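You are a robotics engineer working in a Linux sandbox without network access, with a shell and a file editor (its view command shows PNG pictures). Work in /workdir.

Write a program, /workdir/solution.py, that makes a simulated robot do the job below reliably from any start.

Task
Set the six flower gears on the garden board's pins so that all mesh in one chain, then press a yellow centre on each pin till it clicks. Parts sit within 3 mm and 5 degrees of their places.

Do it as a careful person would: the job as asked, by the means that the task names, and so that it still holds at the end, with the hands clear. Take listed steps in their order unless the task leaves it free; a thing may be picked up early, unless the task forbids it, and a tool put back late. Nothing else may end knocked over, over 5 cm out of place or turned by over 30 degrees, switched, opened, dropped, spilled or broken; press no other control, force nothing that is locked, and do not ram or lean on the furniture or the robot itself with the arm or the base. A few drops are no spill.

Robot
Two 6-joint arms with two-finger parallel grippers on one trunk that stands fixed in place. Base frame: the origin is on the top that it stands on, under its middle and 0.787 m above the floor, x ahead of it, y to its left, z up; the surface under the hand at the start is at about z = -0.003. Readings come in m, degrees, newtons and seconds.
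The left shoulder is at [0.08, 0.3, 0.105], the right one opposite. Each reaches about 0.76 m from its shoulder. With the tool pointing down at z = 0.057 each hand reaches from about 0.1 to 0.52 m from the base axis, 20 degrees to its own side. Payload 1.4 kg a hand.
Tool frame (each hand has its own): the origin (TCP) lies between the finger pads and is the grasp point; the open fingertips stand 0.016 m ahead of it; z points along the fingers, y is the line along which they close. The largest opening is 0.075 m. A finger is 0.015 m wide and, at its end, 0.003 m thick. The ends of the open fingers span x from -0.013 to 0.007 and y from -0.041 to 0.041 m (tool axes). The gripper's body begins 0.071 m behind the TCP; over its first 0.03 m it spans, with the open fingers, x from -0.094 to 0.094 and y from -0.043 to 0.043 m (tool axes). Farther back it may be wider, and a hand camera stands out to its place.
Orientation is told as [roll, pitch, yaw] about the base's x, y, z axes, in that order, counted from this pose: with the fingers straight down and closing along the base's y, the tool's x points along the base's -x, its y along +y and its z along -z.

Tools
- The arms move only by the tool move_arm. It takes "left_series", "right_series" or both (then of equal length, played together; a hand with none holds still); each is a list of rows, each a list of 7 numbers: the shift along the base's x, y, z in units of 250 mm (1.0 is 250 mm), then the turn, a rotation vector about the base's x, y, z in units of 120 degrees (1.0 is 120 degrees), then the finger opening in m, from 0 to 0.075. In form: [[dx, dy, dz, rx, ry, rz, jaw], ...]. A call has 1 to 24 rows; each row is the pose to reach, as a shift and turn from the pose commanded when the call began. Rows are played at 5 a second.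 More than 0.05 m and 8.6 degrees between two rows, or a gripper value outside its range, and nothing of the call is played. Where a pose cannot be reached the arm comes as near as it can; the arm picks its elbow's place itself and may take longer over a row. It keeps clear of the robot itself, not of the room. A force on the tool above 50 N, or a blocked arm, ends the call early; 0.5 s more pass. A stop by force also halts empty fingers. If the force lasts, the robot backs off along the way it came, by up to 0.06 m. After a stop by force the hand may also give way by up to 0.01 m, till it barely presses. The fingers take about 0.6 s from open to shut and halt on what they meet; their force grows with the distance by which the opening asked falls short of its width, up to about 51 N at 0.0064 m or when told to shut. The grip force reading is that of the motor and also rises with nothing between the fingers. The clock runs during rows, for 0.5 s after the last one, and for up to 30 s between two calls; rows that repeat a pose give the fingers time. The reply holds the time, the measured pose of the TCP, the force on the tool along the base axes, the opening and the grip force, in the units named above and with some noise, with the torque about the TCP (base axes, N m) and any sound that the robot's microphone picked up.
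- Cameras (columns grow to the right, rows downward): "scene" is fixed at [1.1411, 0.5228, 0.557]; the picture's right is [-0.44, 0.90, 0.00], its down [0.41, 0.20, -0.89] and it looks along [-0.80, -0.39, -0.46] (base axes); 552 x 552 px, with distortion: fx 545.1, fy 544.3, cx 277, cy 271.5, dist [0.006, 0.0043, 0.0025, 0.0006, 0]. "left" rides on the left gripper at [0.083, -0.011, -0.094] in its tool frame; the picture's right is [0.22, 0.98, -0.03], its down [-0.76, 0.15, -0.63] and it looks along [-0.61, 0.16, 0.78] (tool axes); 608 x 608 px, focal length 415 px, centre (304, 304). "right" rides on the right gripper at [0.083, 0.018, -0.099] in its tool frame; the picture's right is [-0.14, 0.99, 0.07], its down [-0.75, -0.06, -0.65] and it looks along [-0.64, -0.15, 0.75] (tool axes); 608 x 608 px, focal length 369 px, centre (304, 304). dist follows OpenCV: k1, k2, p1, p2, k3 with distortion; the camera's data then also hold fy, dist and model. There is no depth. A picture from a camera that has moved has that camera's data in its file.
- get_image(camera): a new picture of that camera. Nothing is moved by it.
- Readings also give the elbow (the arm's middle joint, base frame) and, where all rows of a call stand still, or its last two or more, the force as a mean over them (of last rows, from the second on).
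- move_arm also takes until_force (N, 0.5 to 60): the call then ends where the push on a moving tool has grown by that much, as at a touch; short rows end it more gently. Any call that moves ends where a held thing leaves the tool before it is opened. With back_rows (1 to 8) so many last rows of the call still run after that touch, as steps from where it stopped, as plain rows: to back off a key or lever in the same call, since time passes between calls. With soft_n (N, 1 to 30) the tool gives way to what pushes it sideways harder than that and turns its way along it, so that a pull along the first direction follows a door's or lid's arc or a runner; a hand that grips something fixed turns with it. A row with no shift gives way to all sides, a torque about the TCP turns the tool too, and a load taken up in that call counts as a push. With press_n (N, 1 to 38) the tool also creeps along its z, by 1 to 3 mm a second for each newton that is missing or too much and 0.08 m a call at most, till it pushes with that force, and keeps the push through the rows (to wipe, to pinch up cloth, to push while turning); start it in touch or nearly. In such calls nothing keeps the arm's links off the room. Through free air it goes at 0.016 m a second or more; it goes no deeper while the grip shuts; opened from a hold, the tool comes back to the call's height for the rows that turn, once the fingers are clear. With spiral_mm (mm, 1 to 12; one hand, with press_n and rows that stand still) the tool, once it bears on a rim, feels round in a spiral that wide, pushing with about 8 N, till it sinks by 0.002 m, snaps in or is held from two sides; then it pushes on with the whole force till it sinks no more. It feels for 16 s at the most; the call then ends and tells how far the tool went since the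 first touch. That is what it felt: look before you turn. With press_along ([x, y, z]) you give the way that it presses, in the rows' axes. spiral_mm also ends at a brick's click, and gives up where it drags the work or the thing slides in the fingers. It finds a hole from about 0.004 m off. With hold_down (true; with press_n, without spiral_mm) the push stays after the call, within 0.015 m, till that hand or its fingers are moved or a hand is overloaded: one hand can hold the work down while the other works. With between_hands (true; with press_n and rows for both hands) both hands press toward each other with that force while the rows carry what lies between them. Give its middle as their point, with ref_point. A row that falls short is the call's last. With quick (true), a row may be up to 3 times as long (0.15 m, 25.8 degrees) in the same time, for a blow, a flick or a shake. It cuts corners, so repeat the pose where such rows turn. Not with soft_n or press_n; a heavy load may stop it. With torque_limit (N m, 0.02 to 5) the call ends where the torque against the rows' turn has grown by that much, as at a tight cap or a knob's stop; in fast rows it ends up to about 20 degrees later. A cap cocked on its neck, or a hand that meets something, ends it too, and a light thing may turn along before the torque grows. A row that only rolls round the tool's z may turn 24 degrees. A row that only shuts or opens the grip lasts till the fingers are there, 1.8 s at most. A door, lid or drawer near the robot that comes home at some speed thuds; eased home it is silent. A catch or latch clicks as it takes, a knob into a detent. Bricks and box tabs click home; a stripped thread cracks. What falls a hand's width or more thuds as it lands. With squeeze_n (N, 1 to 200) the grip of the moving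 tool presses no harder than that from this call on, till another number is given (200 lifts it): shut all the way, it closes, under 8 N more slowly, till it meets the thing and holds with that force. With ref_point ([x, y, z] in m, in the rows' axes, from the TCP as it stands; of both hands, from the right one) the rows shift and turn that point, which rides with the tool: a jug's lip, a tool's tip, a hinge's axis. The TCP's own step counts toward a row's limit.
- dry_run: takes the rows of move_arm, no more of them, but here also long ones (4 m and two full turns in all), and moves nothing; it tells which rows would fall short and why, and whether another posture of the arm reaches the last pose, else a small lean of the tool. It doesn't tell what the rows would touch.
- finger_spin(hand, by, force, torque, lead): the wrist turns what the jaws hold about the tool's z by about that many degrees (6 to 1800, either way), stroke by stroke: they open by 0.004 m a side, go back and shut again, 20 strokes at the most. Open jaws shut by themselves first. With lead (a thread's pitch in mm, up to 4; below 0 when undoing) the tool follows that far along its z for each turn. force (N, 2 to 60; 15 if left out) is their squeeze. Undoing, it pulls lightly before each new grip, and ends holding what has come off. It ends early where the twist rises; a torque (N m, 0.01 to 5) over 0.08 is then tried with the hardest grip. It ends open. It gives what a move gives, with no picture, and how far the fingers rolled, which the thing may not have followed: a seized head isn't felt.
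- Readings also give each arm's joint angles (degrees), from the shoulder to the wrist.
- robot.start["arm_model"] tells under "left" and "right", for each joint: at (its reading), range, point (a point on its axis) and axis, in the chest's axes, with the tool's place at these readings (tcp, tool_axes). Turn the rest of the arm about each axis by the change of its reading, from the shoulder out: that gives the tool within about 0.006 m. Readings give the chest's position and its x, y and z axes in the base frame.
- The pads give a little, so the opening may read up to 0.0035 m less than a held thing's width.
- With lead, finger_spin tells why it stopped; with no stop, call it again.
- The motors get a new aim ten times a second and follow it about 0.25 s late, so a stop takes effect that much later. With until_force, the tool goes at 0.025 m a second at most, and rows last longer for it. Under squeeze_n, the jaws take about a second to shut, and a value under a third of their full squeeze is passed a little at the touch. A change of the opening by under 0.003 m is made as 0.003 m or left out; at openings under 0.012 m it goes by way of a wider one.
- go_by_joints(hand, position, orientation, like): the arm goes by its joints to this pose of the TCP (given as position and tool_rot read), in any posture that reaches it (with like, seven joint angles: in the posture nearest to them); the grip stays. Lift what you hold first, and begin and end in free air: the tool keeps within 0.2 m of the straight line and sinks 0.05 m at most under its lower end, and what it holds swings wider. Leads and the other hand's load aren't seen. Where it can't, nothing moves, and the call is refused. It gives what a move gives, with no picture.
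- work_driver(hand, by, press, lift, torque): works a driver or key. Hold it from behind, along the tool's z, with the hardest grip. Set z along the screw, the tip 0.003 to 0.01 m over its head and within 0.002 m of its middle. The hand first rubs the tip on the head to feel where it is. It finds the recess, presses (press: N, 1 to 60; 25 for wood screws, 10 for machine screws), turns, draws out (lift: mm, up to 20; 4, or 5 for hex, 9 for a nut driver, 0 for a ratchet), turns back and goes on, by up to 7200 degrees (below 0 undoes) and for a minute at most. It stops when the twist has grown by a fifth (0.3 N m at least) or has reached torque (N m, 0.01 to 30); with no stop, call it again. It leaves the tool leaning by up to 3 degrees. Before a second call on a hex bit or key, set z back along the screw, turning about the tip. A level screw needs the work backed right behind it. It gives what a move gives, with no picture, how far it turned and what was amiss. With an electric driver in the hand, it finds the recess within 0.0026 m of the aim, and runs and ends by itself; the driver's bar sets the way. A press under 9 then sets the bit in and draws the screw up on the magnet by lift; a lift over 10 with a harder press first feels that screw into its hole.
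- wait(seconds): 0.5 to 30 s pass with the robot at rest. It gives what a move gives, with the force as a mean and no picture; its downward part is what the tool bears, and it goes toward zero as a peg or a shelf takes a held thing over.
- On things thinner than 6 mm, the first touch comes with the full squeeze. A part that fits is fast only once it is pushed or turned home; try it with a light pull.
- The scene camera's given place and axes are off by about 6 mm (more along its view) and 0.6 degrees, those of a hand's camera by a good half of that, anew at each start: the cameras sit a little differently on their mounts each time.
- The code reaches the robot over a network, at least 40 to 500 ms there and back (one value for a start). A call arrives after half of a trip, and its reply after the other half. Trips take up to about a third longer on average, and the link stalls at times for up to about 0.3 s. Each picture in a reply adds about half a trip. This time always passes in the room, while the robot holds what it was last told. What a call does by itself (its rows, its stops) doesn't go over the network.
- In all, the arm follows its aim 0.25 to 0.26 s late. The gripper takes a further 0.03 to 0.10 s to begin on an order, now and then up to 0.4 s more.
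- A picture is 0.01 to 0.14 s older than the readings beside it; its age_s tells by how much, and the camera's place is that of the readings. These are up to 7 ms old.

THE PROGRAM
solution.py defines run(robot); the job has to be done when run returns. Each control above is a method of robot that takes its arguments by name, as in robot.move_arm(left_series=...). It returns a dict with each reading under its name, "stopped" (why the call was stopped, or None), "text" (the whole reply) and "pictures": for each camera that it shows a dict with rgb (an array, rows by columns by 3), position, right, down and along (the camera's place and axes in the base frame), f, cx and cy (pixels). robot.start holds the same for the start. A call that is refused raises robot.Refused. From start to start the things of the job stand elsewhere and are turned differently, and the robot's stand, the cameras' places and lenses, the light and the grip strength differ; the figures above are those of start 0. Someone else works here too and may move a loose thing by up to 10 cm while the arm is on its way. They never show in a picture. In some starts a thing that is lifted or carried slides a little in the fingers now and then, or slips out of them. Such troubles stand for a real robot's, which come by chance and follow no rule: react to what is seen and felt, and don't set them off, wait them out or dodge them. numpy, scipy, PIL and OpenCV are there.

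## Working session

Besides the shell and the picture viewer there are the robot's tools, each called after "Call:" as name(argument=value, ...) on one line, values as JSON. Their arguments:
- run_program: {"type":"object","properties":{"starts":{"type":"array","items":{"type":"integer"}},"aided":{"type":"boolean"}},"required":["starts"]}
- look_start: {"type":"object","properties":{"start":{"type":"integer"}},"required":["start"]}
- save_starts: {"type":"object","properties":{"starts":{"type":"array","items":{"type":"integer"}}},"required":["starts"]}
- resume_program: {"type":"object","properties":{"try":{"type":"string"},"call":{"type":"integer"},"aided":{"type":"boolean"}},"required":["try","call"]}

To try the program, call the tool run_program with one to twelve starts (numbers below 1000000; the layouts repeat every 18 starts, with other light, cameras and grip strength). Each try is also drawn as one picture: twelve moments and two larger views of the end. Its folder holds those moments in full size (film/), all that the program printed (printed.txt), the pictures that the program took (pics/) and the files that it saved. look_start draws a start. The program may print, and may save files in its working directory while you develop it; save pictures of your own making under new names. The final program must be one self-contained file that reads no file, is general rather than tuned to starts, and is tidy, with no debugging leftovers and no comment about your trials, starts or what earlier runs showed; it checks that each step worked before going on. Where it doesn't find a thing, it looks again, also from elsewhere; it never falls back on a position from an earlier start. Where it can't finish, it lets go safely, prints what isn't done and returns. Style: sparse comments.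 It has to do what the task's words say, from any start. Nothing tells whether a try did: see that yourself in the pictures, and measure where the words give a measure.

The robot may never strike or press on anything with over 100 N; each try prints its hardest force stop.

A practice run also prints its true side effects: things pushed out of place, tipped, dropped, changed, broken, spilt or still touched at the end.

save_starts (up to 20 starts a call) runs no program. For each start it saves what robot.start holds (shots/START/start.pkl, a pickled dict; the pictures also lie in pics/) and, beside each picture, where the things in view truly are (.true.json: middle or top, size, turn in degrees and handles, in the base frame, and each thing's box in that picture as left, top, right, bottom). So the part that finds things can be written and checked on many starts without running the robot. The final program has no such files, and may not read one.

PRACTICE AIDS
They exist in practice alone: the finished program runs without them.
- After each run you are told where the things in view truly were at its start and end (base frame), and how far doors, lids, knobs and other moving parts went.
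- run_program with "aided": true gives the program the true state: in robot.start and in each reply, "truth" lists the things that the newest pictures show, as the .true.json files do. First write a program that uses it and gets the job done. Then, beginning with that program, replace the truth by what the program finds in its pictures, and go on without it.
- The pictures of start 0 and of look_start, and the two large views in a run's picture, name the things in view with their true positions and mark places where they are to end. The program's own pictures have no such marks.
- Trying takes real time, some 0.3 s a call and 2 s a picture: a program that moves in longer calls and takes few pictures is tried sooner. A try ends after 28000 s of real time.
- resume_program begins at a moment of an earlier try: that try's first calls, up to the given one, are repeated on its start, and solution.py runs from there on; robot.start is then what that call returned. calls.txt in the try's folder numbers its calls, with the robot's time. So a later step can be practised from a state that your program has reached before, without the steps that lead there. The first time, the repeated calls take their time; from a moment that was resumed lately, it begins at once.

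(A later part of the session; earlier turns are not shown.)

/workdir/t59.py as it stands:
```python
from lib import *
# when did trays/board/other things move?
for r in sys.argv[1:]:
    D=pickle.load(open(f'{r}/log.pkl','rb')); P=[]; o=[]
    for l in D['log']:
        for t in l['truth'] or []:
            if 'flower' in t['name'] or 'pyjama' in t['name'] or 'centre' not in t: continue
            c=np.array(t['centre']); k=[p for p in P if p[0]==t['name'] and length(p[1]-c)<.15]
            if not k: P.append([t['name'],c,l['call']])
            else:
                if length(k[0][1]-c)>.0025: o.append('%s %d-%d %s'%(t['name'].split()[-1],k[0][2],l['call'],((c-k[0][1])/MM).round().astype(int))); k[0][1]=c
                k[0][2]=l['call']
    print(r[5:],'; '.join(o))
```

```bash
cd /workdir && ls && wc -l src/*.py && cat build.sh && cat src/job.py
```

```text
R.pkl
__pycache__
build.sh
byc.py
capset6221.pkl
capset6222.pkl
crop.py
dump.py
e1.py
e10.py
e11.py
e12.py
e13.py
e2.py
e3.py
e4.py
e5.py
e6.py
e7.py
e8.py
e9.py
ed.py
final_v1.py
fn.sh
lg.sh
lib.py
mont.py
pics
press.pkl
runs
shots
show.py
solution.py
src
src_old1
src_old2
src_old3
src_old4
src_old5
src_old6
src_old7
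src_old8
start0
sum.sh
t1.py
t10.py
t11.py
t12.py
t13.py
t14.py
t15.py
t16.py
t17.py
t18.py
t19.py
t2.py
t20.py
t21.py
t22.py
t23.py
t24.py
t25.py
t26.py
t27.py
t28.py
t29.py
t3.py
t30.py
t31.py
t32.py
t33.py
t34.py
t35.py
t36.py
t37.py
t38.py
t39.py
t4.py
t40.py
t41.py
t42.py
t43.py
t44.py
t45.py
t46.py
t47.py
t48.py
t49.py
t5.py
t50.py
t51.py
t52.py
t53.py
t54.py
t55.py
t56.py
t57.py
t58.py
t59.py
t6.py
t60.py
t61.py
t62.py
t63.py
t64.py
t65.py
t66.py
t67.py
t68.py
t69.py
t7.py
t70.py
t71.py
t72.py
t73.py
t74.py
t75.py
t76.py
t77.py
t78.py
t8.py
t9.py
tr.sh
turnset.pkl
v
   233 src/arm.py
   347 src/board.py
     2 src/drops.py
   493 src/job.py
   196 src/kin.py
    51 src/log.py
     2 src/low.py
   307 src/parts.py
    46 src/probe1.py
    51 src/probe2.py
    24 src/probe3.py
    13 src/probe4.py
    16 src/probe5.py
    25 src/probe6.py
    38 src/probe_base.py
   400 src/room.py
     7 src/thumb.py
   143 src/view.py
  2394 total
#!/bin/bash
# build.sh dev [extra] : with logging ; build.sh final : clean
cd /workdir
F="src/kin.py src/view.py src/board.py src/parts.py src/arm.py src/room.py src/job.py"
if [ "$1" = final ]; then cat $F | grep -vE '^\s*dbg[(.]' > solution.py; else cat $F $2 src/log.py > solution.py; fi
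python -m py_compile solution.py && wc -l solution.py


# ---------------------------------------------------------------- the job

PAD, FINGERTIPS = np.array([-1.5, 0, 11]) * MM, np.array([[-7, 0, 16.5], [5.3, 0, 16.1]]) * MM
OVER_PINS = 14 * MM
GRIP_PRESSES, DOME_PRESSES = (10, 18, 26, 34), (10, 18, 24, 30, 37)
ATTEMPTS = 12


def hold_on(part, yaw, lean):
    """The tool's pose on a part, in the part's frame."""
    axes = tool_axes(yaw, lean)
    return frame(axes, flat3(-axes @ PAD, part.grip_floor + part.tip_gap - (FINGERTIPS @ axes[2]).min()))


def astride(cap, lean):
    """The tool's pose with its fingertips on a centre's dome, in the centre's frame."""
    axes = tool_axes(0, lean)
    return frame(axes, UP * (cap.tall - MM) - axes @ (FINGERTIPS[1] if lean > 10 else FINGERTIPS.mean(0)))


def before(arm, pose, distance):
    """Where the tool waits to go to pose: back along the fingers or, near the arm's foot, over it."""
    back = pose @ frame(None, -UP * distance)
    return raised(pose, distance) if arm.posture(back) is None else back


def persist(step, attempts, tidy=lambda: None):
    for _ in range(attempts):
        try:
            step()
            return True
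        except (Trouble, ValueError, cv2.error) as trouble:
            print(f"Setback: {trouble}.")
            dbg('TROUBLE', trouble if isinstance(trouble, Trouble) else traceback.format_exc())
        with suppress(Trouble):
            tidy()
    return False


class Job:
    def __init__(self, robot):
        self.arms = [Arm(robot, "left"), Arm(robot, "right")]
        self.room = Room(self.arms)
        self.gears, self.caps = {}, {}
        self.load = None

    # planning

    def target(self, item, pin):
        """The poses in which item may sit at that pin, and what the hand must keep clear of there."""
        part, board, step, phase = item.part, self.room.board, 15.0, 0.0
        if isinstance(part, Gear) and pin > 0:
            neighbour, line, step = self.gears[pin - 1], bearing(board.pins[pin] - board.pins[pin - 1]), part.step / RAD
            phase = line + 180 + step * (0.5 - (bearing(neighbour.seat[:, 0]) - line) * RAD / neighbour.part.step)
        gear = self.gears.get(pin)
        solids = self.room.solids([item, gear]) + (part_solids(gear.part, board.pose @ gear.seat)[::2] if gear else [])
        poses = [board.pose @ frame(spin(phase + a), board.pins[pin] + UP * part.seat_height)
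                 for a in np.arange(0, 359, step)]
        return Record(poses=poses, solids=solids, final=True, tip=0)

    def detours(self, item, pin):
        """Targets on the way to the pin: they tip a fallen centre up, or bring a part to a handier place."""
        part, solids = item.part, self.room.solids([item])
        end = item.pose[:3, 3] if part.turn else apply(self.room.board.pose, self.room.board.pins[pin])
        foot = min((arm.chain.foot for arm in self.arms), key=lambda foot: length(foot - end))
        spots = sorted(self.room.free_spots(item),
                       key=lambda s: abs(length(s - foot) - 0.27) + 2 * (s[2] - self.room.table))
        for tip, spot in product((RIGHTING[part.turn], 0) if part.turn else (0,), spots):
            if (length(spot - foot) < 0.42) if tip else (length(spot - item.pose[:3, 3]) > 0.02 or part.lying):
                yaws = (-90, 90, -70, 70, -110, 110) if part.turn else range(0, 360, 30)
                tipped = part.resting(part.turn - tip) @ inv(part.body) if tip else frame()
                poses = [frame(spin(bearing(spot - foot) + yaw), spot) @ tipped for yaw in yaws]
                yield Record(poses=poses, solids=solids, final=False, tip=tip)

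    def spare_room(self, arm, pose, hold, part, solids, margin):
        """The arm's clearance with that hold on a part at pose; minus one where it can't reach it and lift it."""
        goal = pose @ hold
        outward = 3.5 * MM * margin * unit(goal[:3, 3] - arm.chain.foot)
        q = arm.posture(frame(None, UP * self.lift(pose) + outward) @ goal, margin=margin)
        q = None if q is None else arm.posture(goal, q, margin)
        return -1 if q is None else clearance(arm.balls(q, gripper_balls(part.opening, arm.mount)), solids)

    def best_end(self, arm, part, hold, target, margin):
        """The cost and the pose of the best way to set a part, held so, on target."""
        def aside(pose):
            goal = pose @ hold
            return abs(wrap(bearing(goal[:, 1]) - 90 - bearing(goal[:3, 3] - arm.chain.foot)))

        # An upside-down centre can be tipped either way about the line along which the fingers close.
        facings = [frame(spin(side - bearing(hold[:, 1]))) for side in (90, -90)] if part.turn == 180 else [frame()]
        best = math.inf, None
        for pose in sorted((pose @ facing for pose in target.poses for facing in facings), key=aside):
            if aside(pose) < 115 and 0.2 * aside(pose) < best[0]:
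                spare = self.spare_room(arm, pose, hold, part, target.solids, margin)
                if spare > (0.7 * margin if target.final else -1) * MM:
                    cost = 0.2 * aside(pose) + 3 * max(8 - spare / MM, 0)
                    if target.final and isinstance(part, Cap):
                        cost -= 5 * min(arm.room_at_foot(arm.pressing(pose @ hold, 34)) + FOOT_SLACK, 0) / MM
                    best = min(best, (cost, pose), key=lambda option: option[0])
        return best

    def holds(self, item, margin):
        """The ways in which a hand can pick item up, cheapest first."""
        part, found = item.part, []
        solids = self.room.solids([item]) + part_solids(part, item.pose)[2:]
        for arm, lean in product(self.arms, range(-40 if part.turn else 0, 50, 5)):
            way, own = item.pose[:3, 3] - arm.chain.foot, bearing(item.pose[:, 0])
            yaws = [line + turn for line in [own] * part.lying + item.walls for turn in (0, 180)]
            for yaw in yaws + list(bearing(way) + np.arange(-90, 91, 15)) if length(way) < 0.72 else ():
                hold, askew = hold_on(part, yaw - own, lean), part.lying and abs(wrap(yaw - own, 180)) > 1
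                spare = self.spare_room(arm, item.pose, hold, part, solids, margin)
                if spare > (margin - 2) * MM:
                    cost = abs(lean) + 0.15 * abs(wrap(yaw - bearing(way))) + 20 * length(way)
                    cost += 3 * max(8 - spare / MM, 0) + item.hindrance(yaw, lean) + 30 * askew
                    cost += part.crank * max(abs(wrap(yaw - own)) - 140, 0) * (0.1 + lean / 50)
                    found.append(Record(arm=arm, hold=hold, yaw=yaw, lean=lean, askew=askew, cost=cost))
                    dbg.note(Record(log=vars(found[-1])), text=(arm.side, lean, round(wrap(yaw - bearing(way))), round(spare / MM)))
        return sorted(found, key=lambda h: h.cost)

    def plan(self, item, targets, margin):
        """The hold that best serves both to pick item up and to set it on the first possible target, or None."""
        holds = self.holds(item, margin)
        bearable = math.inf if item.put_down else 35 + min((item.hindrance(h.yaw, h.lean) for h in holds), default=0)
        exact = [h for h in holds if not h.askew and item.hindrance(h.yaw, h.lean) <= bearable]
        for target in targets:
            best, lowest = None, math.inf
            for h in exact if target.final or target.tip else holds:
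                if h.cost < lowest:
                    cost, end = self.best_end(h.arm, item.part, h.hold, target, margin)
                    if h.cost + cost < lowest and h.arm.posture(before(h.arm, item.pose @ h.hold, 50 * MM)) is not None:
                        best, lowest = Record(**vars(h), item=item, end=end, final=target.final), h.cost + cost
            if best:
                dbg('plan', item.part.name, item.part.turn, best.text, round(lowest), margin, '' if target.final else ('DETOUR', target.tip, best.end[:3, 3].round(3).tolist()))
                return best
        return None

    def best_plan(self, kind, pin):
        items = self.choices(kind, pin)
        for direct, margin, item in product((True, False), (2, 0), items):
            if not (direct and item.part.turn):
                plan = self.plan(item, [self.target(item, pin)] if direct else self.detours(item, pin), margin)
                if plan:
                    return plan
        items[0].lose(items[0].pose[:3, 3])
        raise Trouble(f"no hand can bring the {kind.name} to its pin")

    def lift(self, pose):
        """How far a part at pose has to go straight up."""
        board = self.room.board
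        over_pins = board.pose[2, 3] + board.pin_height + OVER_PINS - pose[2, 3]
        return over_pins if board.beyond(pose[:3, 3]) < 0 else 25 * MM

    def choices(self, kind, pin):
        """The loose items of that kind, led by the one that leaves the handiest ones for the later pins."""
        loose = [item for item in self.room.items if item.kind is kind and item.seat is None]
        lost = [item for item in loose if item.pose is None]
        unsought = [item for item in lost if not item.sought]
        if unsought or lost == loose:
            self.room.seek(unsought or lost)
        open_pins = [pin] + [p for p in self.gears if p != pin and p not in self.caps]
        pins = apply(self.room.board.pose, self.room.board.pins[open_pins])

        def strain(order):
            return sum(min(length(item.pose[:3, 3] - arm.chain.foot) ** 4 + length(place - arm.chain.foot) ** 4
                           for arm in self.arms) for item, place in zip(order, pins))

        found = [item for item in loose if item.pose is not None]
        on_pin = [item for item in found if length(item.pose[:2, 3] - pins[0, :2]) < CAP_RADIUS]
        return on_pin or min(permutations(found), key=strain)

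    # looking

    def see_item(self, arm, item, reaches):
        part, whole = item.part, arm.look()
        view = self.room.singled_out(whole, item)
        for reach in reaches:
            loose = reach > 0.01
            guess = Guess(view, item.pose, (reach, reach, 5 * MM), part.rocking if loose else 0.03)
            match = part.locate(view, guess, loose)
            dbg('see', view.number, match and (match.part.turn, round(match.quality, 2), ((match.pose - item.pose)[:3, 3] / MM).round(1).tolist(), round((match.pose[2, 3] - self.room.table) / MM, 1), round(slant(match.pose), 1), part.walls(whole, match.pose)))
            if match and match.quality > part.fair - 0.1 * (reach < 0.02) and match.seen > 0.35:
                height, give = item.pose[2, 3], 3 * MM if part.turn else 15 * MM
                pose = view.between(match.pose, max(height - give, self.room.table - 3 * MM), height + give)
                item.pose = pose if isinstance(part, Gear) and slant(pose) > 3 else levelled(pose, part.height / 2)
                item.part, item.walls = match.part, match.part.walls(whole, pose) if loose else item.walls
                dbg.note(view, part=item.part.name, in_camera=inv(view.pose) @ match.pose)
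                return
        self.room.mirages.append(item.pose)
        item.lose(item.pose[:3, 3])
        raise Trouble(f"the {part.name} isn't where it was")

    def see_grip(self, arm, view):
        """Updates how the held part lies in the fingers, where it shows well enough."""
        part, tool = arm.held, arm.pose()
        if not arm.grips(part):
            raise Trouble(f"the {part.name} isn't held any more")
        pose = tool @ arm.grip
        view, best = self.room.screened(view, pose), Record(quality=0, pose=pose)
        across = unit(np.cross(tool[:3, 1], (pose - view.pose)[:3, 3]))
        axes = np.c_[across, tool[:3, 1], np.cross(across, tool[:3, 1])]
        # A centre's outline between the fingers tells neither its distance nor its tilt.
        free = 1 if isinstance(part, Gear) else 0.02
        near = (3, 0.5, 2 * free), (0.02, 0.04, 0.02), 0.45
        far = (12, 0.5, 6 * free), (0.05, 0.3 * free, 0.05), 0.55
        for reach, tilt, enough in (near, far):
            guess = Guess(view, pose, np.array(reach) * MM, free * np.array(tilt), axes)
            match = part.locate(view, guess, reach[2] > 2)
            dbg('grip', view.number, match and (round(match.quality, 2), ((inv(tool) @ match.pose - arm.grip)[:3, 3] / MM).round(1).tolist(), round((inv(tool) @ match.pose)[1, 3] / MM, 2), round(slant(inv(tool @ arm.grip) @ match.pose), 1)), arm.width / MM)
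            if match and match.quality > max(enough, best.quality + 0.05):
                best = match
            if best.quality > 0.65:
                break
        dbg.note(view, part=arm.held.name, in_camera=inv(view.pose) @ best.pose)
        arm.grip = inv(tool) @ best.pose

    def see_on_pin(self, view, gear):
        """The pose of a seated gear as this view has it, or None."""
        pose = self.room.board.pose @ gear.seat
        match = gear.part.locate(self.room.screened(view, pose), Guess(view, pose, (8 * MM, 8 * MM, 3 * MM), 0.03))
        return match.pose if match and match.quality > 0.45 else None

    def see_board(self, arm, view):
        """The board's pose as this view has it."""
        board, view = self.room.board, copy(view)
        guess = inv(board.pose) @ view.pose
        view.hide(arm.held_hulls())
        nearest = sorted(self.gears.values(), key=lambda gear: length((board.pose @ gear.seat - arm.pose())[:2, 3]))[:2]
        gears = [(gear, pose) for gear in nearest for pose in [self.see_on_pin(view, gear)] if pose is not None]
        view.hide([apply(inv(guess) @ i.seat, h) for i in self.room.items if i.seat is not None
                   for h in i.part.hulls()])
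        hints = [(gear.seat[:3, 3], (inv(view.pose) @ pose)[:3, 3]) for gear, pose in gears]
        sight = board.locate(view, guess, hints=hints)
        seen, support = view.pose @ inv(sight.camera), len(sight.seen) + (np.bincount(sight.edges[1]) > 12).sum()
        dbg('board', len(sight.seen), len(sight.uv), (board_doubt(sight)[:3] / MM).round(2).tolist(), ((guess - sight.camera)[:3, 3] / MM).round(1).tolist(), round(slant(seen), 1), [(((inv(seen @ g.seat) @ p)[:3, 3] / MM).round(1).tolist(), round(bearing((inv(seen @ g.seat) @ p)[:, 0]), 1)) for g, p in gears])
        for gear, pose in gears:
            off = inv(seen @ gear.seat) @ pose
            if length(off[:3, 3]) < 3 * MM:
                gear.seat, support = gear.seat @ frame(spin(bearing(off[:, 0]))), support + 3
        as_expected = length((guess - sight.camera)[:3, 3]) < 9 * MM and slant(seen) < 2
        board.lost = support < max(2 if as_expected else 5, 0.5 * len(sight.uv))
        if board.lost:
            raise Trouble("the board isn't where it was")
        dbg.note(view, camera=sight.camera)
        board.place(sight)
        return seen

    def see_way(self, arm, seat):
        """The tool's pose that puts the held part in seat, and the part's present pose as from that seat."""
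        view = arm.look()
        self.see_grip(arm, view)
        dbg.note(view, seat=seat)
        place = self.see_board(arm, view) @ seat
        off = inv(place) @ arm.pose() @ arm.grip
        dbg('OFF', (off[:3, 3] / MM).round(1).tolist(), round(bearing(off[:, 0]), 1), round(slant(off), 1), arm.load[:3].tolist())
        return place @ inv(arm.grip), off

    def see_seated(self, arm, item):
        place, off = self.room.board.pose @ item.seat, None
        for roll in (None, 0, 80, -80):
            view = arm.look() if roll is None else self.room.peer(arm, place[:3, 3], roll, 0.22)
            if view:
                place, pose = self.see_board(arm, view) @ item.seat, self.see_on_pin(view, item)
                off = None if pose is None else inv(place) @ pose
                dbg.note(view, seat=item.seat, part=item.part.name, in_camera=None if pose is None else inv(view.pose) @ pose, released=True)
                dbg('SEATED', view.number, off is not None and ((off[:3, 3] / MM).round(1).tolist(), round(bearing(off[:, 0]), 1), round(slant(off), 1)))
            if off is not None:
                break
        if off is None or length(off[:2, 3]) > 4 * MM or off[2, 3] > 3 * MM or slant(off) > 4:
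            item.lose(place[:3, 3])
            raise Trouble(f"the {item.part.name} doesn't sit on its pin")
        item.seat = item.seat @ frame(spin(bearing(off[:, 0])))

    # handling

    def approach(self, kind, pin):
        """Chooses an item for the pin and brings a hand before it; gives the plan."""
        for look in range(5):
            plan = self.best_plan(kind, pin)
            arm, item, was = plan.arm, plan.item, copy(plan.item)
            arm.jaw = kind.opening
            self.room.go(arm, arm.reach(before(arm, item.pose @ plan.hold, 50 * MM)))
            self.see_item(arm, item, (16 * MM, 45 * MM))
            change = inv(was.pose) @ item.pose
            if item.part is was.part and length(change[:2, 3]) < 12 * MM and length(rotvec(change[:3, :3])) < 15 * RAD:
                item.walls += [old for old in was.walls
                               if look and all(abs(wrap(old - new)) > 45 for new in item.walls)]
                if item.hindrance(plan.yaw, plan.lean) < was.hindrance(plan.yaw, plan.lean) + 20 or look > 2:
                    return plan
        raise Trouble(f"the {kind.name} doesn't lie still")

    def pick(self, plan):
        arm, item, part = plan.arm, plan.item, plan.item.part
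        arm.settle(before(arm, item.pose @ plan.hold, 22 * MM))
        self.see_item(arm, item, (5 * MM,))
        goal, idle = item.pose @ plan.hold, arm.push
        arm.glide(goal)
        for _ in range(2):
            if (arm.pose() - goal)[2, 3] > 1.5 * MM and arm.push < idle + 7:
                dbg('down', ((arm.pose() - goal)[:3, 3] / MM).round(1).tolist())
                arm.play([arm.aim + 0.65 * (arm.reach(goal) - arm.q)])
        short = (arm.pose() - goal)[2, 3]
        if short > (4 + len(item.failed_yaws)) * MM:
            item.failed_yaws.append(plan.yaw)
            raise Trouble(f"something beside the {part.name} is in the fingers' way")
        if arm.push > idle + 2.5:
            arm.play([arm.q])
        arm.set_jaw(0)
        dbg('width', arm.width / MM, part.grip_width / MM, ((arm.pose() - goal)[:3, 3] / MM).round(1).tolist())
        if not arm.grips(part):
            item.failed_yaws.append(plan.yaw)
            raise Trouble(f"the {part.name} wasn't gripped")
        self.load = Record(arm=arm, item=item, home=item.pose, tries=0)
        if isinstance(part, Gear) and slant(item.pose) < 1 and self.room.board.beyond(item.pose[:3, 3]) > 0:
            self.room.vacated.append(item.pose[:3, 3])
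        arm.held, arm.grip, item.pose = part, inv(arm.pose()) @ item.pose, None
        arm.grip[1, 3] = 0
        self.hoist(arm, raised(goal, self.lift(self.load.home)))
        self.see_grip(arm, arm.look())

    def lower(self, arm, seat):
        """Carries the held part over its pin, lines it up and lowers it into seat."""
        board, part = self.room.board, arm.held
        rise = board.pin_height - seat[2, 3]
        self.room.go(arm, arm.reach(raised(board.pose @ seat @ inv(arm.grip), rise + OVER_PINS)))
        goal, off = self.see_way(arm, seat)
        for _ in range(5):
            arm.settle(raised(goal, rise + 5 * MM))
            goal, off = self.see_way(arm, seat)
            if length(off[:2, 3]) < 1.5 * MM:
                break
        arm.clicked = False
        entered = raised(goal, rise - 13 * MM)
        arm.glide(entered, 4 * MM)
        goal, off = self.see_way(arm, seat)
        if off[2, 3] > rise - 4 * MM:
            arm.play([arm.reach(frame(None, way * r * MM) @ entered) + arm.trim
                      for r in (3, 5, 7, 0) for way in circle(6)])
            goal, off = self.see_way(arm, seat)
        if off[2, 3] > rise - 4 * MM or length(off[:2, 3]) > 6.5 * MM:
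            raise Trouble(f"the {part.name} missed its pin")
        for twist in (0, 0.25, 0.5) if isinstance(part, Gear) else ():
            for turn in dict.fromkeys((twist, -twist, 0)):
                turned = goal @ arm.grip @ frame(rot(UP * turn * part.step)) @ inv(arm.grip)
                arm.glide(raised(turned, -(5 + 8 * twist) * MM), 4 * MM)
            goal, off = self.see_way(arm, seat)
            if off[2, 3] < 2.5 * MM:
                break
        if isinstance(part, Gear) and off[2, 3] > 5 * MM:
            raise Trouble(f"the {part.name} doesn't go down its pin")
        return frame(goal[:3, :3], flat3(arm.pose()[:3, 3], goal[2, 3]))

    def click(self, arm, place, forces):
        for force in forces:
            if not arm.clicked and (place - arm.pose())[2, 3] < 14 * MM:
                arm.press(place, force)
                dbg('press', force, arm.reply.get('heard'), arm.load[:3].tolist(), ((arm.pose() - place)[:3, 3] / MM).round(1).tolist(), arm.width / MM)
        slid = 0 if arm.clicked else max((place - arm.pose())[2, 3] - 6 * MM, 0)
        arm.press(raised(place, -slid), 1)

    def press_dome(self, arm, item, pin):
        """Presses a centre that stands loose on its pin with the fingertips; leaning ones would slide off it."""
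        cap, board, target = item.part, self.room.board, self.target(item, pin)
        options = [(*self.best_end(arm, cap, astride(cap, lean), target, 0), lean) for lean in (0, 5, 10, 15)]
        _, end, lean = min(options, key=lambda option: option[0] + 3 * option[2])
        if end is None:
            raise Trouble(f"the {arm.side} hand can't reach the top of the {cap.name}")
        touch = inv(board.pose) @ end @ astride(cap, lean)
        self.room.go(arm, arm.reach(raised(board.pose @ touch, 20 * MM)))
        arm.set_jaw(cap.radius)
        for look in range(5):
            place = self.see_board(arm, arm.look()) @ touch
            dbg('DOME', lean, ((arm.pose() - place)[:3, 3] / MM).round(1).tolist())
            if look and length((arm.pose() - place)[:2, 3]) < 1.5 * MM:
                break
            arm.settle(raised(place, 5 * MM))
        arm.glide(raised(place, -3 * MM), 4 * MM)
        self.click(arm, place, DOME_PRESSES)
        arm.glide(raised(place, 20 * MM))

    def release(self, arm):
        arm.set_jaw(arm.held.opening)
        arm.held = self.load = None

    def hoist(self, arm, goal):
        arm.glide(goal)
        if arm.held and (goal - arm.pose())[2, 3] > 18 * MM:
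            item = self.load.item
            item.lose((arm.pose() @ arm.grip)[:3, 3])
            self.release(arm)
            raise Trouble(f"the {item.part.name} is stuck")

    def withdraw(self, arm):
        """Lifts the hand, and what it holds, straight up and clear of the pins."""
        lowest = arm.pose() @ (arm.grip if arm.held else frame(None, FINGERTIPS[0]))
        if lowest[2, 3] < 0.09 and self.lift(lowest) > 0:
            self.hoist(arm, raised(arm.pose(), self.lift(lowest)))

    def set_down(self, pose):
        arm, item = self.load.arm, self.load.item
        goal = pose @ inv(arm.grip)
        self.room.go(arm, arm.reach(raised(goal, self.lift(pose))))
        arm.glide(raised(goal, -3 * MM), 4 * MM)
        self.release(arm)
        item.lose(pose[:3, 3], put_down=True)
        self.withdraw(arm)

    def put_aside(self, pin):
        """Sets the held part down at a handy place or else where it lay."""
        arm, item = self.load.arm, copy(self.load.item)
        item.pose = self.load.home
        ends = (self.best_end(arm, item.part, inv(arm.grip), target, 0)[1]
                for target in self.detours(item, pin) if not target.tip)
        self.set_down(next((end for end in ends if end is not None), item.pose))

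    def recover(self):
        for arm in self.arms:
            if arm.held:
                arm.set_jaw(0)
                if not arm.grips(arm.held):
                    print(f"The {arm.held.name} has slipped out of the fingers.")
                    self.load.item.lose(flat3(arm.pose()[:3, 3], self.room.table))
                    self.release(arm)
            elif arm.jaw == 0:
                arm.set_jaw(max(arm.width, 0.02) + 12 * MM)
            self.withdraw(arm)

    def mount(self, part, pin):
        room, done = self.room, self.gears if isinstance(part, Gear) else self.caps
        if room.board.lost:
            room.seek_board()
        for _ in range(0 if self.load else 4):
            plan = self.approach(part, pin)
            self.pick(plan)
            if plan.final:
                break
            self.set_down(plan.end)
        if not self.load:
            raise Trouble(f"the {part.name} still doesn't lie ready for its pin")
        arm, item = self.load.arm, self.load.item
        end = self.best_end(arm, part, inv(arm.grip), self.target(item, pin), -2)[1]
        self.load.tries += 1
        if end is None or item.part.turn or self.load.tries > 2:
            self.put_aside(pin)
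            raise Trouble(f"the {part.name} needs another grip")
        seat = inv(room.board.pose) @ end
        place = self.lower(arm, seat)
        self.click(arm, place, GRIP_PRESSES if isinstance(part, Cap) else ())
        self.release(arm)
        item.seat = seat
        try:
            self.withdraw(arm)
            if isinstance(part, Gear):
                self.see_seated(arm, item)
            elif not arm.clicked:
                self.press_dome(arm, item, pin)
        except Trouble:
            dbg('SWALLOWED', traceback.format_exc()[-120:])
            if item.seat is None:
                raise
        if isinstance(part, Cap) and not arm.clicked:
            item.seat, item.pose, item.walls = None, room.board.pose @ seat, []
            raise Trouble(f"the {part.name} didn't click")
        dbg.done(item)
        done[pin] = item

    def work(self):
        room = self.room
        if not persist(room.survey, 3):
            return
        if all(persist(lambda: self.mount(gear, pin), ATTEMPTS, self.recover) for pin, gear in enumerate(room.gears)):
            for pin in 2 * list(self.gears):
                if pin not in self.caps:
                    persist(lambda: self.mount(room.cap, pin), ATTEMPTS // 2, self.recover)

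    def finish(self):
        if self.load and not persist(lambda: self.set_down(self.load.home), 1):
            self.release(self.load.arm)
        for arm in self.arms:
            persist(lambda: self.room.park(arm), 2, self.recover)
        for name, done in (("gears", self.gears), ("centres", self.caps)):
            if len(done) < len(GEARS):
                print(f"Not done: {len(GEARS) - len(done)} of the {name} are not on their pins.")


def run(robot):
    job = Job(robot)
    dbg.job = job
    try:
        job.work()
    finally:
        job.finish()
```

```bash
cd /workdir && cat src/drops.py src/thumb.py src/log.py && cat sum.sh fn.sh && ./build.sh dev
```

```text
DROPS={'centre':2,'gear':1}

SIDE_LEAN=10
_click,_seen=Job.click,set()
def click(self,arm,place,forces):
    if forces is GRIP_PRESSES and len(self.caps) not in _seen: _seen.add(len(self.caps)); forces=()
    _click(self,arm,place,forces)
Job.click=click


import pickle, traceback, time as _time, zlib
LOG, MOVES, LINES = [], [], []
_print=print
def print(*a):
    if not str(a[0]).startswith('Setback'): _print(*a)
class Tap:
    def __init__(s,robot): s.r=robot; s.start=robot.start; s.Refused=robot.Refused; s.n=0; s.time=0
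    def get_image(s,**k):
        s.n+=1; s.last=s.r.get_image(**k); return s.last
    def move_arm(s,**k):
        s.n+=1; r=s.r.move_arm(**k); s.time=r['time']; return r
    def __getattr__(s,n):
        s.n+=1; return getattr(s.r,n)
def dbg(*a):
    LINES.append('%d %.0f '%(dbg.tap.n,dbg.tap.time)+' '.join(str(round(float(x),3) if isinstance(x,float) else x) for x in a).replace('np.float64',''))
dbg.done=lambda item: LOG[-1].update(seat=item.seat,released=True,done=item.part.name)
dbg.reply=lambda a,r: vars(a).update(reply=r,load=np.r_[r[a.side+"_contact_force"],r[a.side+"_wrist_torque"]])
dbg.note=lambda view,**k: view.log.update(k)
_look,_play,_run=Arm.look,Arm.play,run
def look(self):
    v=_look(self); r=self.robot.last; pic=dict(r['pictures'][self.side])
    pic['rgb']=cv2.imencode('.png',np.ascontiguousarray(pic['rgb'],np.uint8),[cv2.IMWRITE_PNG_COMPRESSION,1])[1]
    v.log=dict(side=self.side,q=self.q,pic=pic,truth=r.get('truth'),width=self.width,call=self.robot.n,error=self.error,mount=self.mount,
        tag='/'.join(f.name for f in traceback.extract_stack()[-4:-1]),held=self.held and self.held.name,grip=self.grip)
    v.number=len(LOG); LOG.append(v.log); return v
def play(self,postures,**k):
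    try: return _play(self,postures,**k)
    finally: MOVES.append(dict(side=self.side,aim=self.aim,q=self.q,load=self.load,call=self.robot.n,rows=len(postures),jaw=self.jaw,
        reply={a:b for a,b in self.reply.items() if a not in('pictures','truth','arm_model')},tag='/'.join(f.name for f in traceback.extract_stack()[-4:-1])))
Arm.look,Arm.play=look,play
_travel=Arm.travel
def travel(self,goal,solids):
    n=self.held and self.held.name.split()[-1]
    if n and DROPS.get(n,0)>0 and not self.held.turn and 'lower' in [f.name for f in traceback.extract_stack()] and RNG.random()<0.6:
        P=self.route(goal,solids)
        if P and len(P)>4:
            DROPS[n]-=1; k=RNG.integers(1,len(P)-2); self.play(P[:k]); self.jaw=self.width+0.006; self.play(P[k:k+3]); self.set_jaw(0)
            raise Trouble('DEV DROP')
    _travel(self,goal,solids)
Arm.travel=travel
DROPS=globals().get('DROPS',{}); RNG=np.random.default_rng()
def run(robot):
    dbg.tap=Tap(robot); t0=_time.process_time()
    try: _run(dbg.tap)
    except Exception: dbg(traceback.format_exc()); print(traceback.format_exc()[-400:])
    finally:
        b=dbg.job.room.board; dbg('cpu',_time.process_time()-t0,'pictures',len(LOG))
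        open('dbg.txt','w').write('\n'.join(LINES)+'\n')
        pickle.dump(dict(start=robot.start,log=LOG,moves=MOVES,board=b and vars(b)),open('log.pkl','wb'))
#!/bin/bash
cd /workdir; for r in runs/$1_*; do echo "${r:14} snaps $(grep -c snap $r/dbg.txt) det $(grep -c DETOUR $r/dbg.txt) $(grep TROUBLE $r/dbg.txt | sed 's/ [0-9]* TROUBLE//;s/the yellow centre/cap/;s/the //g' | cut -c1-38| tr '\n' ';')"; done; python t59.py runs/$1_* | awk 'NF>1'
f () 
{ 
    awk -v a=$2 -v b=$3 '$1>=a && $1<=b' runs/$1/dbg.txt | tr -d "(),'" | sed 's/np.int64//g;s/yellow centre/cap/' | cut -c1-150
}
2170 solution.py
```

Call:
run_program(starts=[158,159,149,140,152,153], aided=true)

```text
start 158: the program ran to its end; ended at 612 s after 378 calls; force stops 0; side effects: none; picture: runs/035_start158/film.png
truly, at the start (base frame, m): garden board middle [0.479, 0.185, 0.028], turned 161.0 degrees; red flower gear middle [0.557, 0.56, 0.021], turned 172.0 degrees; blue flower gear middle [0.427, 0.587, 0.014], turned -107.0 degrees; orange flower gear middle [0.356, -0.212, 0.014], turned -42.0 degrees; white flower gear middle [0.526, 0.442, 0.014], turned 8.0 degrees; pink flower gear middle [0.405, -0.107, 0.014], turned -38.0 degrees; purple flower gear middle [0.253, -0.156, 0.014], turned 69.0 degrees; flower centre middle [0.583, 0.647, 0.007], turned -117.0 degrees; flower centre middle [0.504, 0.601, 0.012], turned 39.0 degrees; flower centre middle [0.491, 0.475, 0.012], turned -38.0 degrees; flower centre middle [0.371, 0.031, 0.007], turned 114.0 degrees; flower centre middle [0.305, -0.047, 0.012], turned 67.0 degrees; flower centre middle [0.318, 0.044, 0.007], turned 94.0 degrees; activity tray middle [0.323, -0.133, 0.004], turned -116.0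 degrees; purple pyjama top middle [0.369, -0.499, 0.001], its own corners (two of the hem, then the upper outer ends) [[0.164, -0.257, 0.0], [0.072, -0.61, 0.002], [0.422, -0.797, 0.001], [0.562, -0.266, 0.001]], the middle of its top edge [0.586, -0.556, 0.0], 100% lying open; activity tray middle [0.502, 0.513, 0.004], turned -109.0 degrees
truly, at the end (base frame, m): garden board middle [0.479, 0.185, 0.028], turned 161.0 degrees; red flower gear middle [0.558, 0.127, 0.042], turned 126.0 degrees; blue flower gear middle [0.526, 0.181, 0.035], turned -158.0 degrees; orange flower gear middle [0.478, 0.16, 0.035], turned 8.0 degrees; white flower gear middle [0.457, 0.203, 0.035], turned -15.0 degrees; pink flower gear middle [0.414, 0.191, 0.035], turned -11.0 degrees; purple flower gear middle [0.398, 0.249, 0.035], turned 133.0 degrees; flower centre middle [0.558, 0.127, 0.055], turned -164.0 degrees; flower centre middle [0.457, 0.203, 0.055], turned -10.0 degrees; flower centre middle [0.413, 0.191, 0.055], turned -72.0 degrees; flower centre middle [0.478, 0.16, 0.055], turned 140.0 degrees; flower centre middle [0.397, 0.249, 0.055], turned 108.0 degrees; flower centre middle [0.526, 0.181, 0.055], turned 115.0 degrees; purple pyjama top middle [0.369, -0.499, 0.001], its own corners (two of the hem, then the upper outer ends) [[0.164, -0.257, 0.0], [0.072, -0.61, 0.002], [0.422, -0.797, 0.001], [0.562, -0.266, 0.001]], the middle of its top edge [0.586, -0.556, 0.0], 100% lying open; activity tray middle [0.502, 0.513, 0.004], turned -109.0 degrees; activity tray middle [0.323, -0.133, 0.004], turned -116.0 degrees

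start 159: the program ran to its end; ended at 603 s after 344 calls; force stops 0; side effects: none; picture: runs/035_start159/film.png
truly, at the start (base frame, m): garden board middle [0.482, 0.242, 0.023], turned -8.0 degrees; red flower gear middle [0.537, 0.66, 0.015], turned 26.0 degrees; blue flower gear middle [0.425, -0.009, 0.009], turned 42.0 degrees; orange flower gear middle [0.432, -0.115, 0.009], turned 153.0 degrees; white flower gear middle [0.548, 0.522, 0.009], turned -124.0 degrees; pink flower gear middle [0.427, 0.667, 0.009], turned -179.0 degrees; purple flower gear middle [0.333, -0.096, 0.009], turned -63.0 degrees; flower centre middle [0.46, 0.56, 0.006], turned 59.0 degrees; flower centre middle [0.481, 0.587, 0.006], turned -114.0 degrees; flower centre middle [0.531, 0.421, 0.002], turned 165.0 degrees; flower centre middle [0.281, -0.005, 0.006], turned -139.0 degrees; flower centre middle [0.506, 0.07, 0.002], turned -81.0 degrees; flower centre middle [0.298, 0.043, 0.006], turned -126.0 degrees; purple pyjama top middle [0.443, -0.461, -0.005], its own corners (two of the hem, then the upper outer ends) [[0.215, -0.241, -0.006], [0.158, -0.601, -0.004], [0.525, -0.752, -0.005], [0.611, -0.21, -0.005]], the middle of its top edge [0.664, -0.497, -0.006], 100% lying open; activity tray middle [0.373, -0.067, -0.001], turned -99.0 degrees; activity tray middle [0.488, 0.593, -0.001], turned -97.0 degrees
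truly, at the end (base frame, m): garden board middle [0.482, 0.242, 0.023], turned -8.0 degrees; red flower gear middle [0.395, 0.283, 0.037], turned -17.0 degrees; blue flower gear middle [0.436, 0.237, 0.03], turned 100.0 degrees; orange flower gear middle [0.479, 0.266, 0.03], turned -154.0 degrees; white flower gear middle [0.507, 0.228, 0.03], turned -147.0 degrees; pink flower gear middle [0.547, 0.249, 0.03], turned 124.0 degrees; purple flower gear middle [0.574, 0.195, 0.03], turned -42.0 degrees; flower centre middle [0.479, 0.266, 0.051], turned 19.0 degrees; flower centre middle [0.574, 0.195, 0.051], turned -151.0 degrees; flower centre middle [0.507, 0.228, 0.051], turned 142.0 degrees; flower centre middle [0.547, 0.248, 0.051], turned -75.0 degrees; flower centre middle [0.394, 0.283, 0.051], turned 2.0 degrees; flower centre middle [0.435, 0.237, 0.051], turned -79.0 degrees; purple pyjama top middle [0.443, -0.461, -0.005], its own corners (two of the hem, then the upper outer ends) [[0.215, -0.241, -0.006], [0.158, -0.601, -0.004], [0.525, -0.752, -0.005], [0.611, -0.21, -0.005]], the middle of its top edge [0.664, -0.497, -0.006], 100% lying open; activity tray middle [0.488, 0.593, -0.001], turned -97.0 degrees

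start 149: the program ran to its end; ended at 635 s after 334 calls; force stops 0; side effects: none; picture: runs/035_start149/film.png
truly, at the start (base frame, m): garden board middle [0.245, 0.297, 0.023], turned -70.0 degrees; red flower gear middle [0.203, 0.671, 0.017], turned -113.0 degrees; orange flower gear middle [0.105, 0.628, 0.011], turned -118.0 degrees; white flower gear middle [0.259, 0.573, 0.011], turned 178.0 degrees; pink flower gear middle [0.38, -0.045, 0.011], turned 39.0 degrees; purple flower gear middle [0.28, -0.093, 0.011], turned 159.0 degrees; flower centre middle [0.172, 0.578, 0.009], turned -144.0 degrees; flower centre middle [0.132, 0.572, 0.009], turned 84.0 degrees; flower centre middle [0.245, 0.513, 0.009], turned -47.0 degrees; flower centre middle [0.285, 0.002, 0.009], turned -17.0 degrees; flower centre middle [0.25, 0.027, 0.009], turned 26.0 degrees; flower centre middle [0.236, -0.002, 0.009], turned 6.0 degrees; purple pyjama top middle [0.519, -0.381, -0.002], its own corners (two of the hem, then the upper outer ends) [[0.227, -0.258, -0.002], [0.305, -0.615, -0.001], [0.702, -0.622, -0.001], [0.585, -0.086, -0.001]], the middle of its top edge [0.738, -0.333, -0.002], 100% lying open; activity tray middle [0.307, -0.026, 0.002], turned -77.0 degrees; activity tray middle [0.181, 0.607, 0.002], turned -84.0 degrees
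truly, at the end (base frame, m): garden board middle [0.245, 0.297, 0.023], turned -70.0 degrees; red flower gear middle [0.239, 0.403, 0.036], turned -108.0 degrees; blue flower gear middle [0.217, 0.339, 0.03], turned -167.0 degrees; orange flower gear middle [0.267, 0.313, 0.03], turned -167.0 degrees; white flower gear middle [0.245, 0.265, 0.03], turned 121.0 degrees; pink flower gear middle [0.285, 0.238, 0.03], turned 114.0 degrees; purple flower gear middle [0.248, 0.185, 0.03], turned -171.0 degrees; flower centre middle [0.248, 0.185, 0.048], turned 159.0 degrees; flower centre middle [0.285, 0.238, 0.048], turned 0.0 degrees; flower centre middle [0.239, 0.402, 0.048], turned -94.0 degrees; flower centre middle [0.216, 0.339, 0.048], turned 74.0 degrees; flower centre middle [0.267, 0.313, 0.048], turned 83.0 degrees; flower centre middle [0.245, 0.266, 0.048], turned 96.0 degrees; purple pyjama top middle [0.519, -0.381, -0.002], its own corners (two of the hem, then the upper outer ends) [[0.227, -0.258, -0.002], [0.305, -0.615, -0.001], [0.702, -0.622, -0.001], [0.585, -0.086, -0.001]], the middle of its top edge [0.738, -0.333, -0.002], 100% lying open; activity tray middle [0.181, 0.606, 0.002], turned -84.0 degrees

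start 140: the program ran to its end; ended at 642 s after 365 calls; force stops 0; side effects: none; picture: runs/035_start140/film.png
truly, at the start (base frame, m): garden board middle [0.479, 0.185, 0.028], turned 161.0 degrees; red flower gear middle [0.557, 0.56, 0.021], turned 172.0 degrees; blue flower gear middle [0.427, 0.587, 0.014], turned -107.0 degrees; orange flower gear middle [0.356, -0.212, 0.014], turned -42.0 degrees; white flower gear middle [0.526, 0.442, 0.014], turned 8.0 degrees; pink flower gear middle [0.405, -0.107, 0.014], turned -38.0 degrees; purple flower gear middle [0.253, -0.156, 0.014], turned 69.0 degrees; flower centre middle [0.583, 0.647, 0.007], turned -117.0 degrees; flower centre middle [0.504, 0.601, 0.012], turned 39.0 degrees; flower centre middle [0.491, 0.475, 0.012], turned -38.0 degrees; flower centre middle [0.371, 0.031, 0.007], turned 114.0 degrees; flower centre middle [0.305, -0.047, 0.012], turned 67.0 degrees; flower centre middle [0.318, 0.044, 0.007], turned 94.0 degrees; activity tray middle [0.323, -0.133, 0.004], turned -116.0 degrees; purple pyjama top middle [0.369, -0.499, 0.001], its own corners (two of the hem, then the upper outer ends) [[0.164, -0.257, 0.0], [0.072, -0.61, 0.002], [0.422, -0.797, 0.001], [0.562, -0.266, 0.001]], the middle of its top edge [0.586, -0.556, 0.0], 100% lying open; activity tray middle [0.502, 0.513, 0.004], turned -109.0 degrees
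truly, at the end (base frame, m): garden board middle [0.479, 0.185, 0.028], turned 161.0 degrees; red flower gear middle [0.558, 0.127, 0.042], turned 126.0 degrees; blue flower gear middle [0.527, 0.18, 0.035], turned -121.0 degrees; orange flower gear middle [0.478, 0.161, 0.035], turned 8.0 degrees; white flower gear middle [0.457, 0.204, 0.035], turned -15.0 degrees; pink flower gear middle [0.414, 0.191, 0.035], turned -11.0 degrees; purple flower gear middle [0.397, 0.249, 0.035], turned 133.0 degrees; flower centre middle [0.558, 0.127, 0.055], turned -90.0 degrees; flower centre middle [0.397, 0.249, 0.055], turned -9.0 degrees; flower centre middle [0.457, 0.203, 0.055], turned -43.0 degrees; flower centre middle [0.413, 0.191, 0.055], turned 140.0 degrees; flower centre middle [0.478, 0.16, 0.055], turned 108.0 degrees; flower centre middle [0.526, 0.181, 0.055], turned 119.0 degrees; purple pyjama top middle [0.369, -0.499, 0.001], its own corners (two of the hem, then the upper outer ends) [[0.164, -0.257, 0.0], [0.072, -0.61, 0.002], [0.422, -0.797, 0.001], [0.562, -0.266, 0.001]], the middle of its top edge [0.586, -0.556, 0.0], 100% lying open; activity tray middle [0.502, 0.513, 0.004], turned -109.0 degrees; activity tray middle [0.323, -0.133, 0.004], turned -116.0 degrees

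start 152: the program ran to its end; ended at 581 s after 355 calls; force stops 0; side effects: none; picture: runs/035_start152/film.png
truly, at the start (base frame, m): garden board middle [0.457, 0.129, 0.025], turned 173.0 degrees; red flower gear middle [0.594, 0.526, 0.019], turned -140.0 degrees; blue flower gear middle [0.471, -0.135, 0.012], turned 23.0 degrees; orange flower gear middle [0.428, -0.244, 0.012], turned -25.0 degrees; white flower gear middle [0.576, 0.432, 0.012], turned 131.0 degrees; pink flower gear middle [0.45, 0.533, 0.012], turned -178.0 degrees; purple flower gear middle [0.307, -0.22, 0.012], turned 86.0 degrees; flower centre middle [0.494, 0.387, 0.011], turned 28.0 degrees; flower centre middle [0.531, 0.362, 0.011], turned -38.0 degrees; flower centre middle [0.474, 0.433, 0.011], turned 155.0 degrees; flower centre middle [0.414, -0.127, 0.011], turned -43.0 degrees; flower centre middle [0.406, -0.072, 0.011], turned 38.0 degrees; flower centre middle [0.317, -0.16, 0.011], turned -140.0 degrees; activity tray middle [0.37, -0.175, 0.004], turned -99.0 degrees; activity tray middle [0.511, 0.458, 0.004], turned -99.0 degrees; shampoo bottle middle [0.224, 0.122, 0.083], turned -28.0 degrees
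truly, at the end (base frame, m): garden board middle [0.457, 0.129, 0.025], turned 173.0 degrees; red flower gear middle [0.548, 0.089, 0.037], turned 175.0 degrees; blue flower gear middle [0.504, 0.135, 0.031], turned 87.0 degrees; orange flower gear middle [0.461, 0.103, 0.031], turned 40.0 degrees; white flower gear middle [0.431, 0.142, 0.031], turned 150.0 degrees; pink flower gear middle [0.391, 0.12, 0.031], turned 120.0 degrees; purple flower gear middle [0.361, 0.173, 0.031], turned 130.0 degrees; flower centre middle [0.362, 0.173, 0.05], turned 7.0 degrees; flower centre middle [0.505, 0.135, 0.05], turned -60.0 degrees; flower centre middle [0.548, 0.089, 0.05], turned 118.0 degrees; flower centre middle [0.461, 0.104, 0.05], turned -18.0 degrees; flower centre middle [0.431, 0.142, 0.05], turned 121.0 degrees; flower centre middle [0.39, 0.12, 0.05], turned -116.0 degrees; purple pyjama top middle [0.436, -0.559, 0.0], its own corners (two of the hem, then the upper outer ends) [[0.216, -0.331, -0.001], [0.147, -0.69, 0.0], [0.509, -0.853, 0.0], [0.613, -0.314, 0.0]], the middle of its top edge [0.656, -0.602, -0.001], 100% lying open; paint bottle middle [0.274, 0.682, 0.073], turned -171.0 degrees; activity tray middle [0.511, 0.457, 0.004], turned -99.0 degrees

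start 153: the program ran to its end; ended at 670 s after 345 calls; force stops 0; side effects: none; picture: runs/035_start153/film.png
truly, at the start (base frame, m): garden board middle [0.432, 0.104, 0.027], turned -11.0 degrees; red flower gear middle [0.445, 0.47, 0.02], turned 163.0 degrees; blue flower gear middle [0.311, 0.542, 0.013], turned -59.0 degrees; orange flower gear middle [0.386, -0.223, 0.013], turned -27.0 degrees; white flower gear middle [0.416, 0.363, 0.013], turned -122.0 degrees; pink flower gear middle [0.412, -0.108, 0.013], turned -125.0 degrees; purple flower gear middle [0.293, -0.188, 0.013], turned 150.0 degrees; flower centre middle [0.348, 0.428, 0.011], turned -37.0 degrees; flower centre middle [0.273, 0.409, 0.011], turned 53.0 degrees; flower centre middle [0.269, 0.473, 0.011], turned 30.0 degrees; flower centre middle [0.304, -0.127, 0.011], turned -168.0 degrees; flower centre middle [0.345, -0.149, 0.011], turned 140.0 degrees; flower centre middle [0.334, -0.086, 0.011], turned -123.0 degrees; activity tray middle [0.336, -0.158, 0.004], turned -101.0 degrees; activity tray middle [0.366, 0.461, 0.004], turned -104.0 degrees; purple pyjama top middle [0.456, -0.54, 0.0], its own corners (two of the hem, then the upper outer ends) [[0.202, -0.35, -0.001], [0.191, -0.714, 0.0], [0.574, -0.818, 0.0], [0.591, -0.269, 0.0]], the middle of its top edge [0.68, -0.547, -0.001], 100% lying open
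truly, at the end (base frame, m): garden board middle [0.432, 0.104, 0.027], turned -11.0 degrees; red flower gear middle [0.343, 0.152, 0.04], turned 116.0 degrees; blue flower gear middle [0.383, 0.101, 0.033], turned -85.0 degrees; orange flower gear middle [0.431, 0.13, 0.033], turned 22.0 degrees; white flower gear middle [0.457, 0.088, 0.033], turned -151.0 degrees; pink flower gear middle [0.501, 0.107, 0.033], turned -111.0 degrees; purple flower gear middle [0.526, 0.05, 0.033], turned -172.0 degrees; flower centre middle [0.342, 0.153, 0.053], turned -94.0 degrees; flower centre middle [0.501, 0.107, 0.053], turned -5.0 degrees; flower centre middle [0.458, 0.088, 0.053], turned 19.0 degrees; flower centre middle [0.383, 0.102, 0.053], turned -134.0 degrees; flower centre middle [0.526, 0.05, 0.053], turned 172.0 degrees; flower centre middle [0.43, 0.13, 0.053], turned -92.0 degrees; activity tray middle [0.366, 0.461, 0.004], turned -105.0 degrees; seeds tin middle [0.15, 0.57, 0.054], turned 67.0 degrees; purple pyjama top middle [0.456, -0.54, 0.0], its own corners (two of the hem, then the upper outer ends) [[0.202, -0.35, -0.001], [0.191, -0.714, 0.0], [0.574, -0.818, 0.0], [0.591, -0.269, 0.0]], the middle of its top edge [0.68, -0.547, -0.001], 100% lying open
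```

```bash
cd /workdir && cp final_v1.py solution.py && ./sum.sh 035; cat runs/035_*/printed.txt | head -20
```

```text
140 snaps 5 det 2 190 red gear isn't where it was;
149 snaps 6 det 0 
152 snaps 6 det 0 
153 snaps 6 det 0 
158 snaps 6 det 2 179 blue gear missed its pin;
159 snaps 6 det 2 
```

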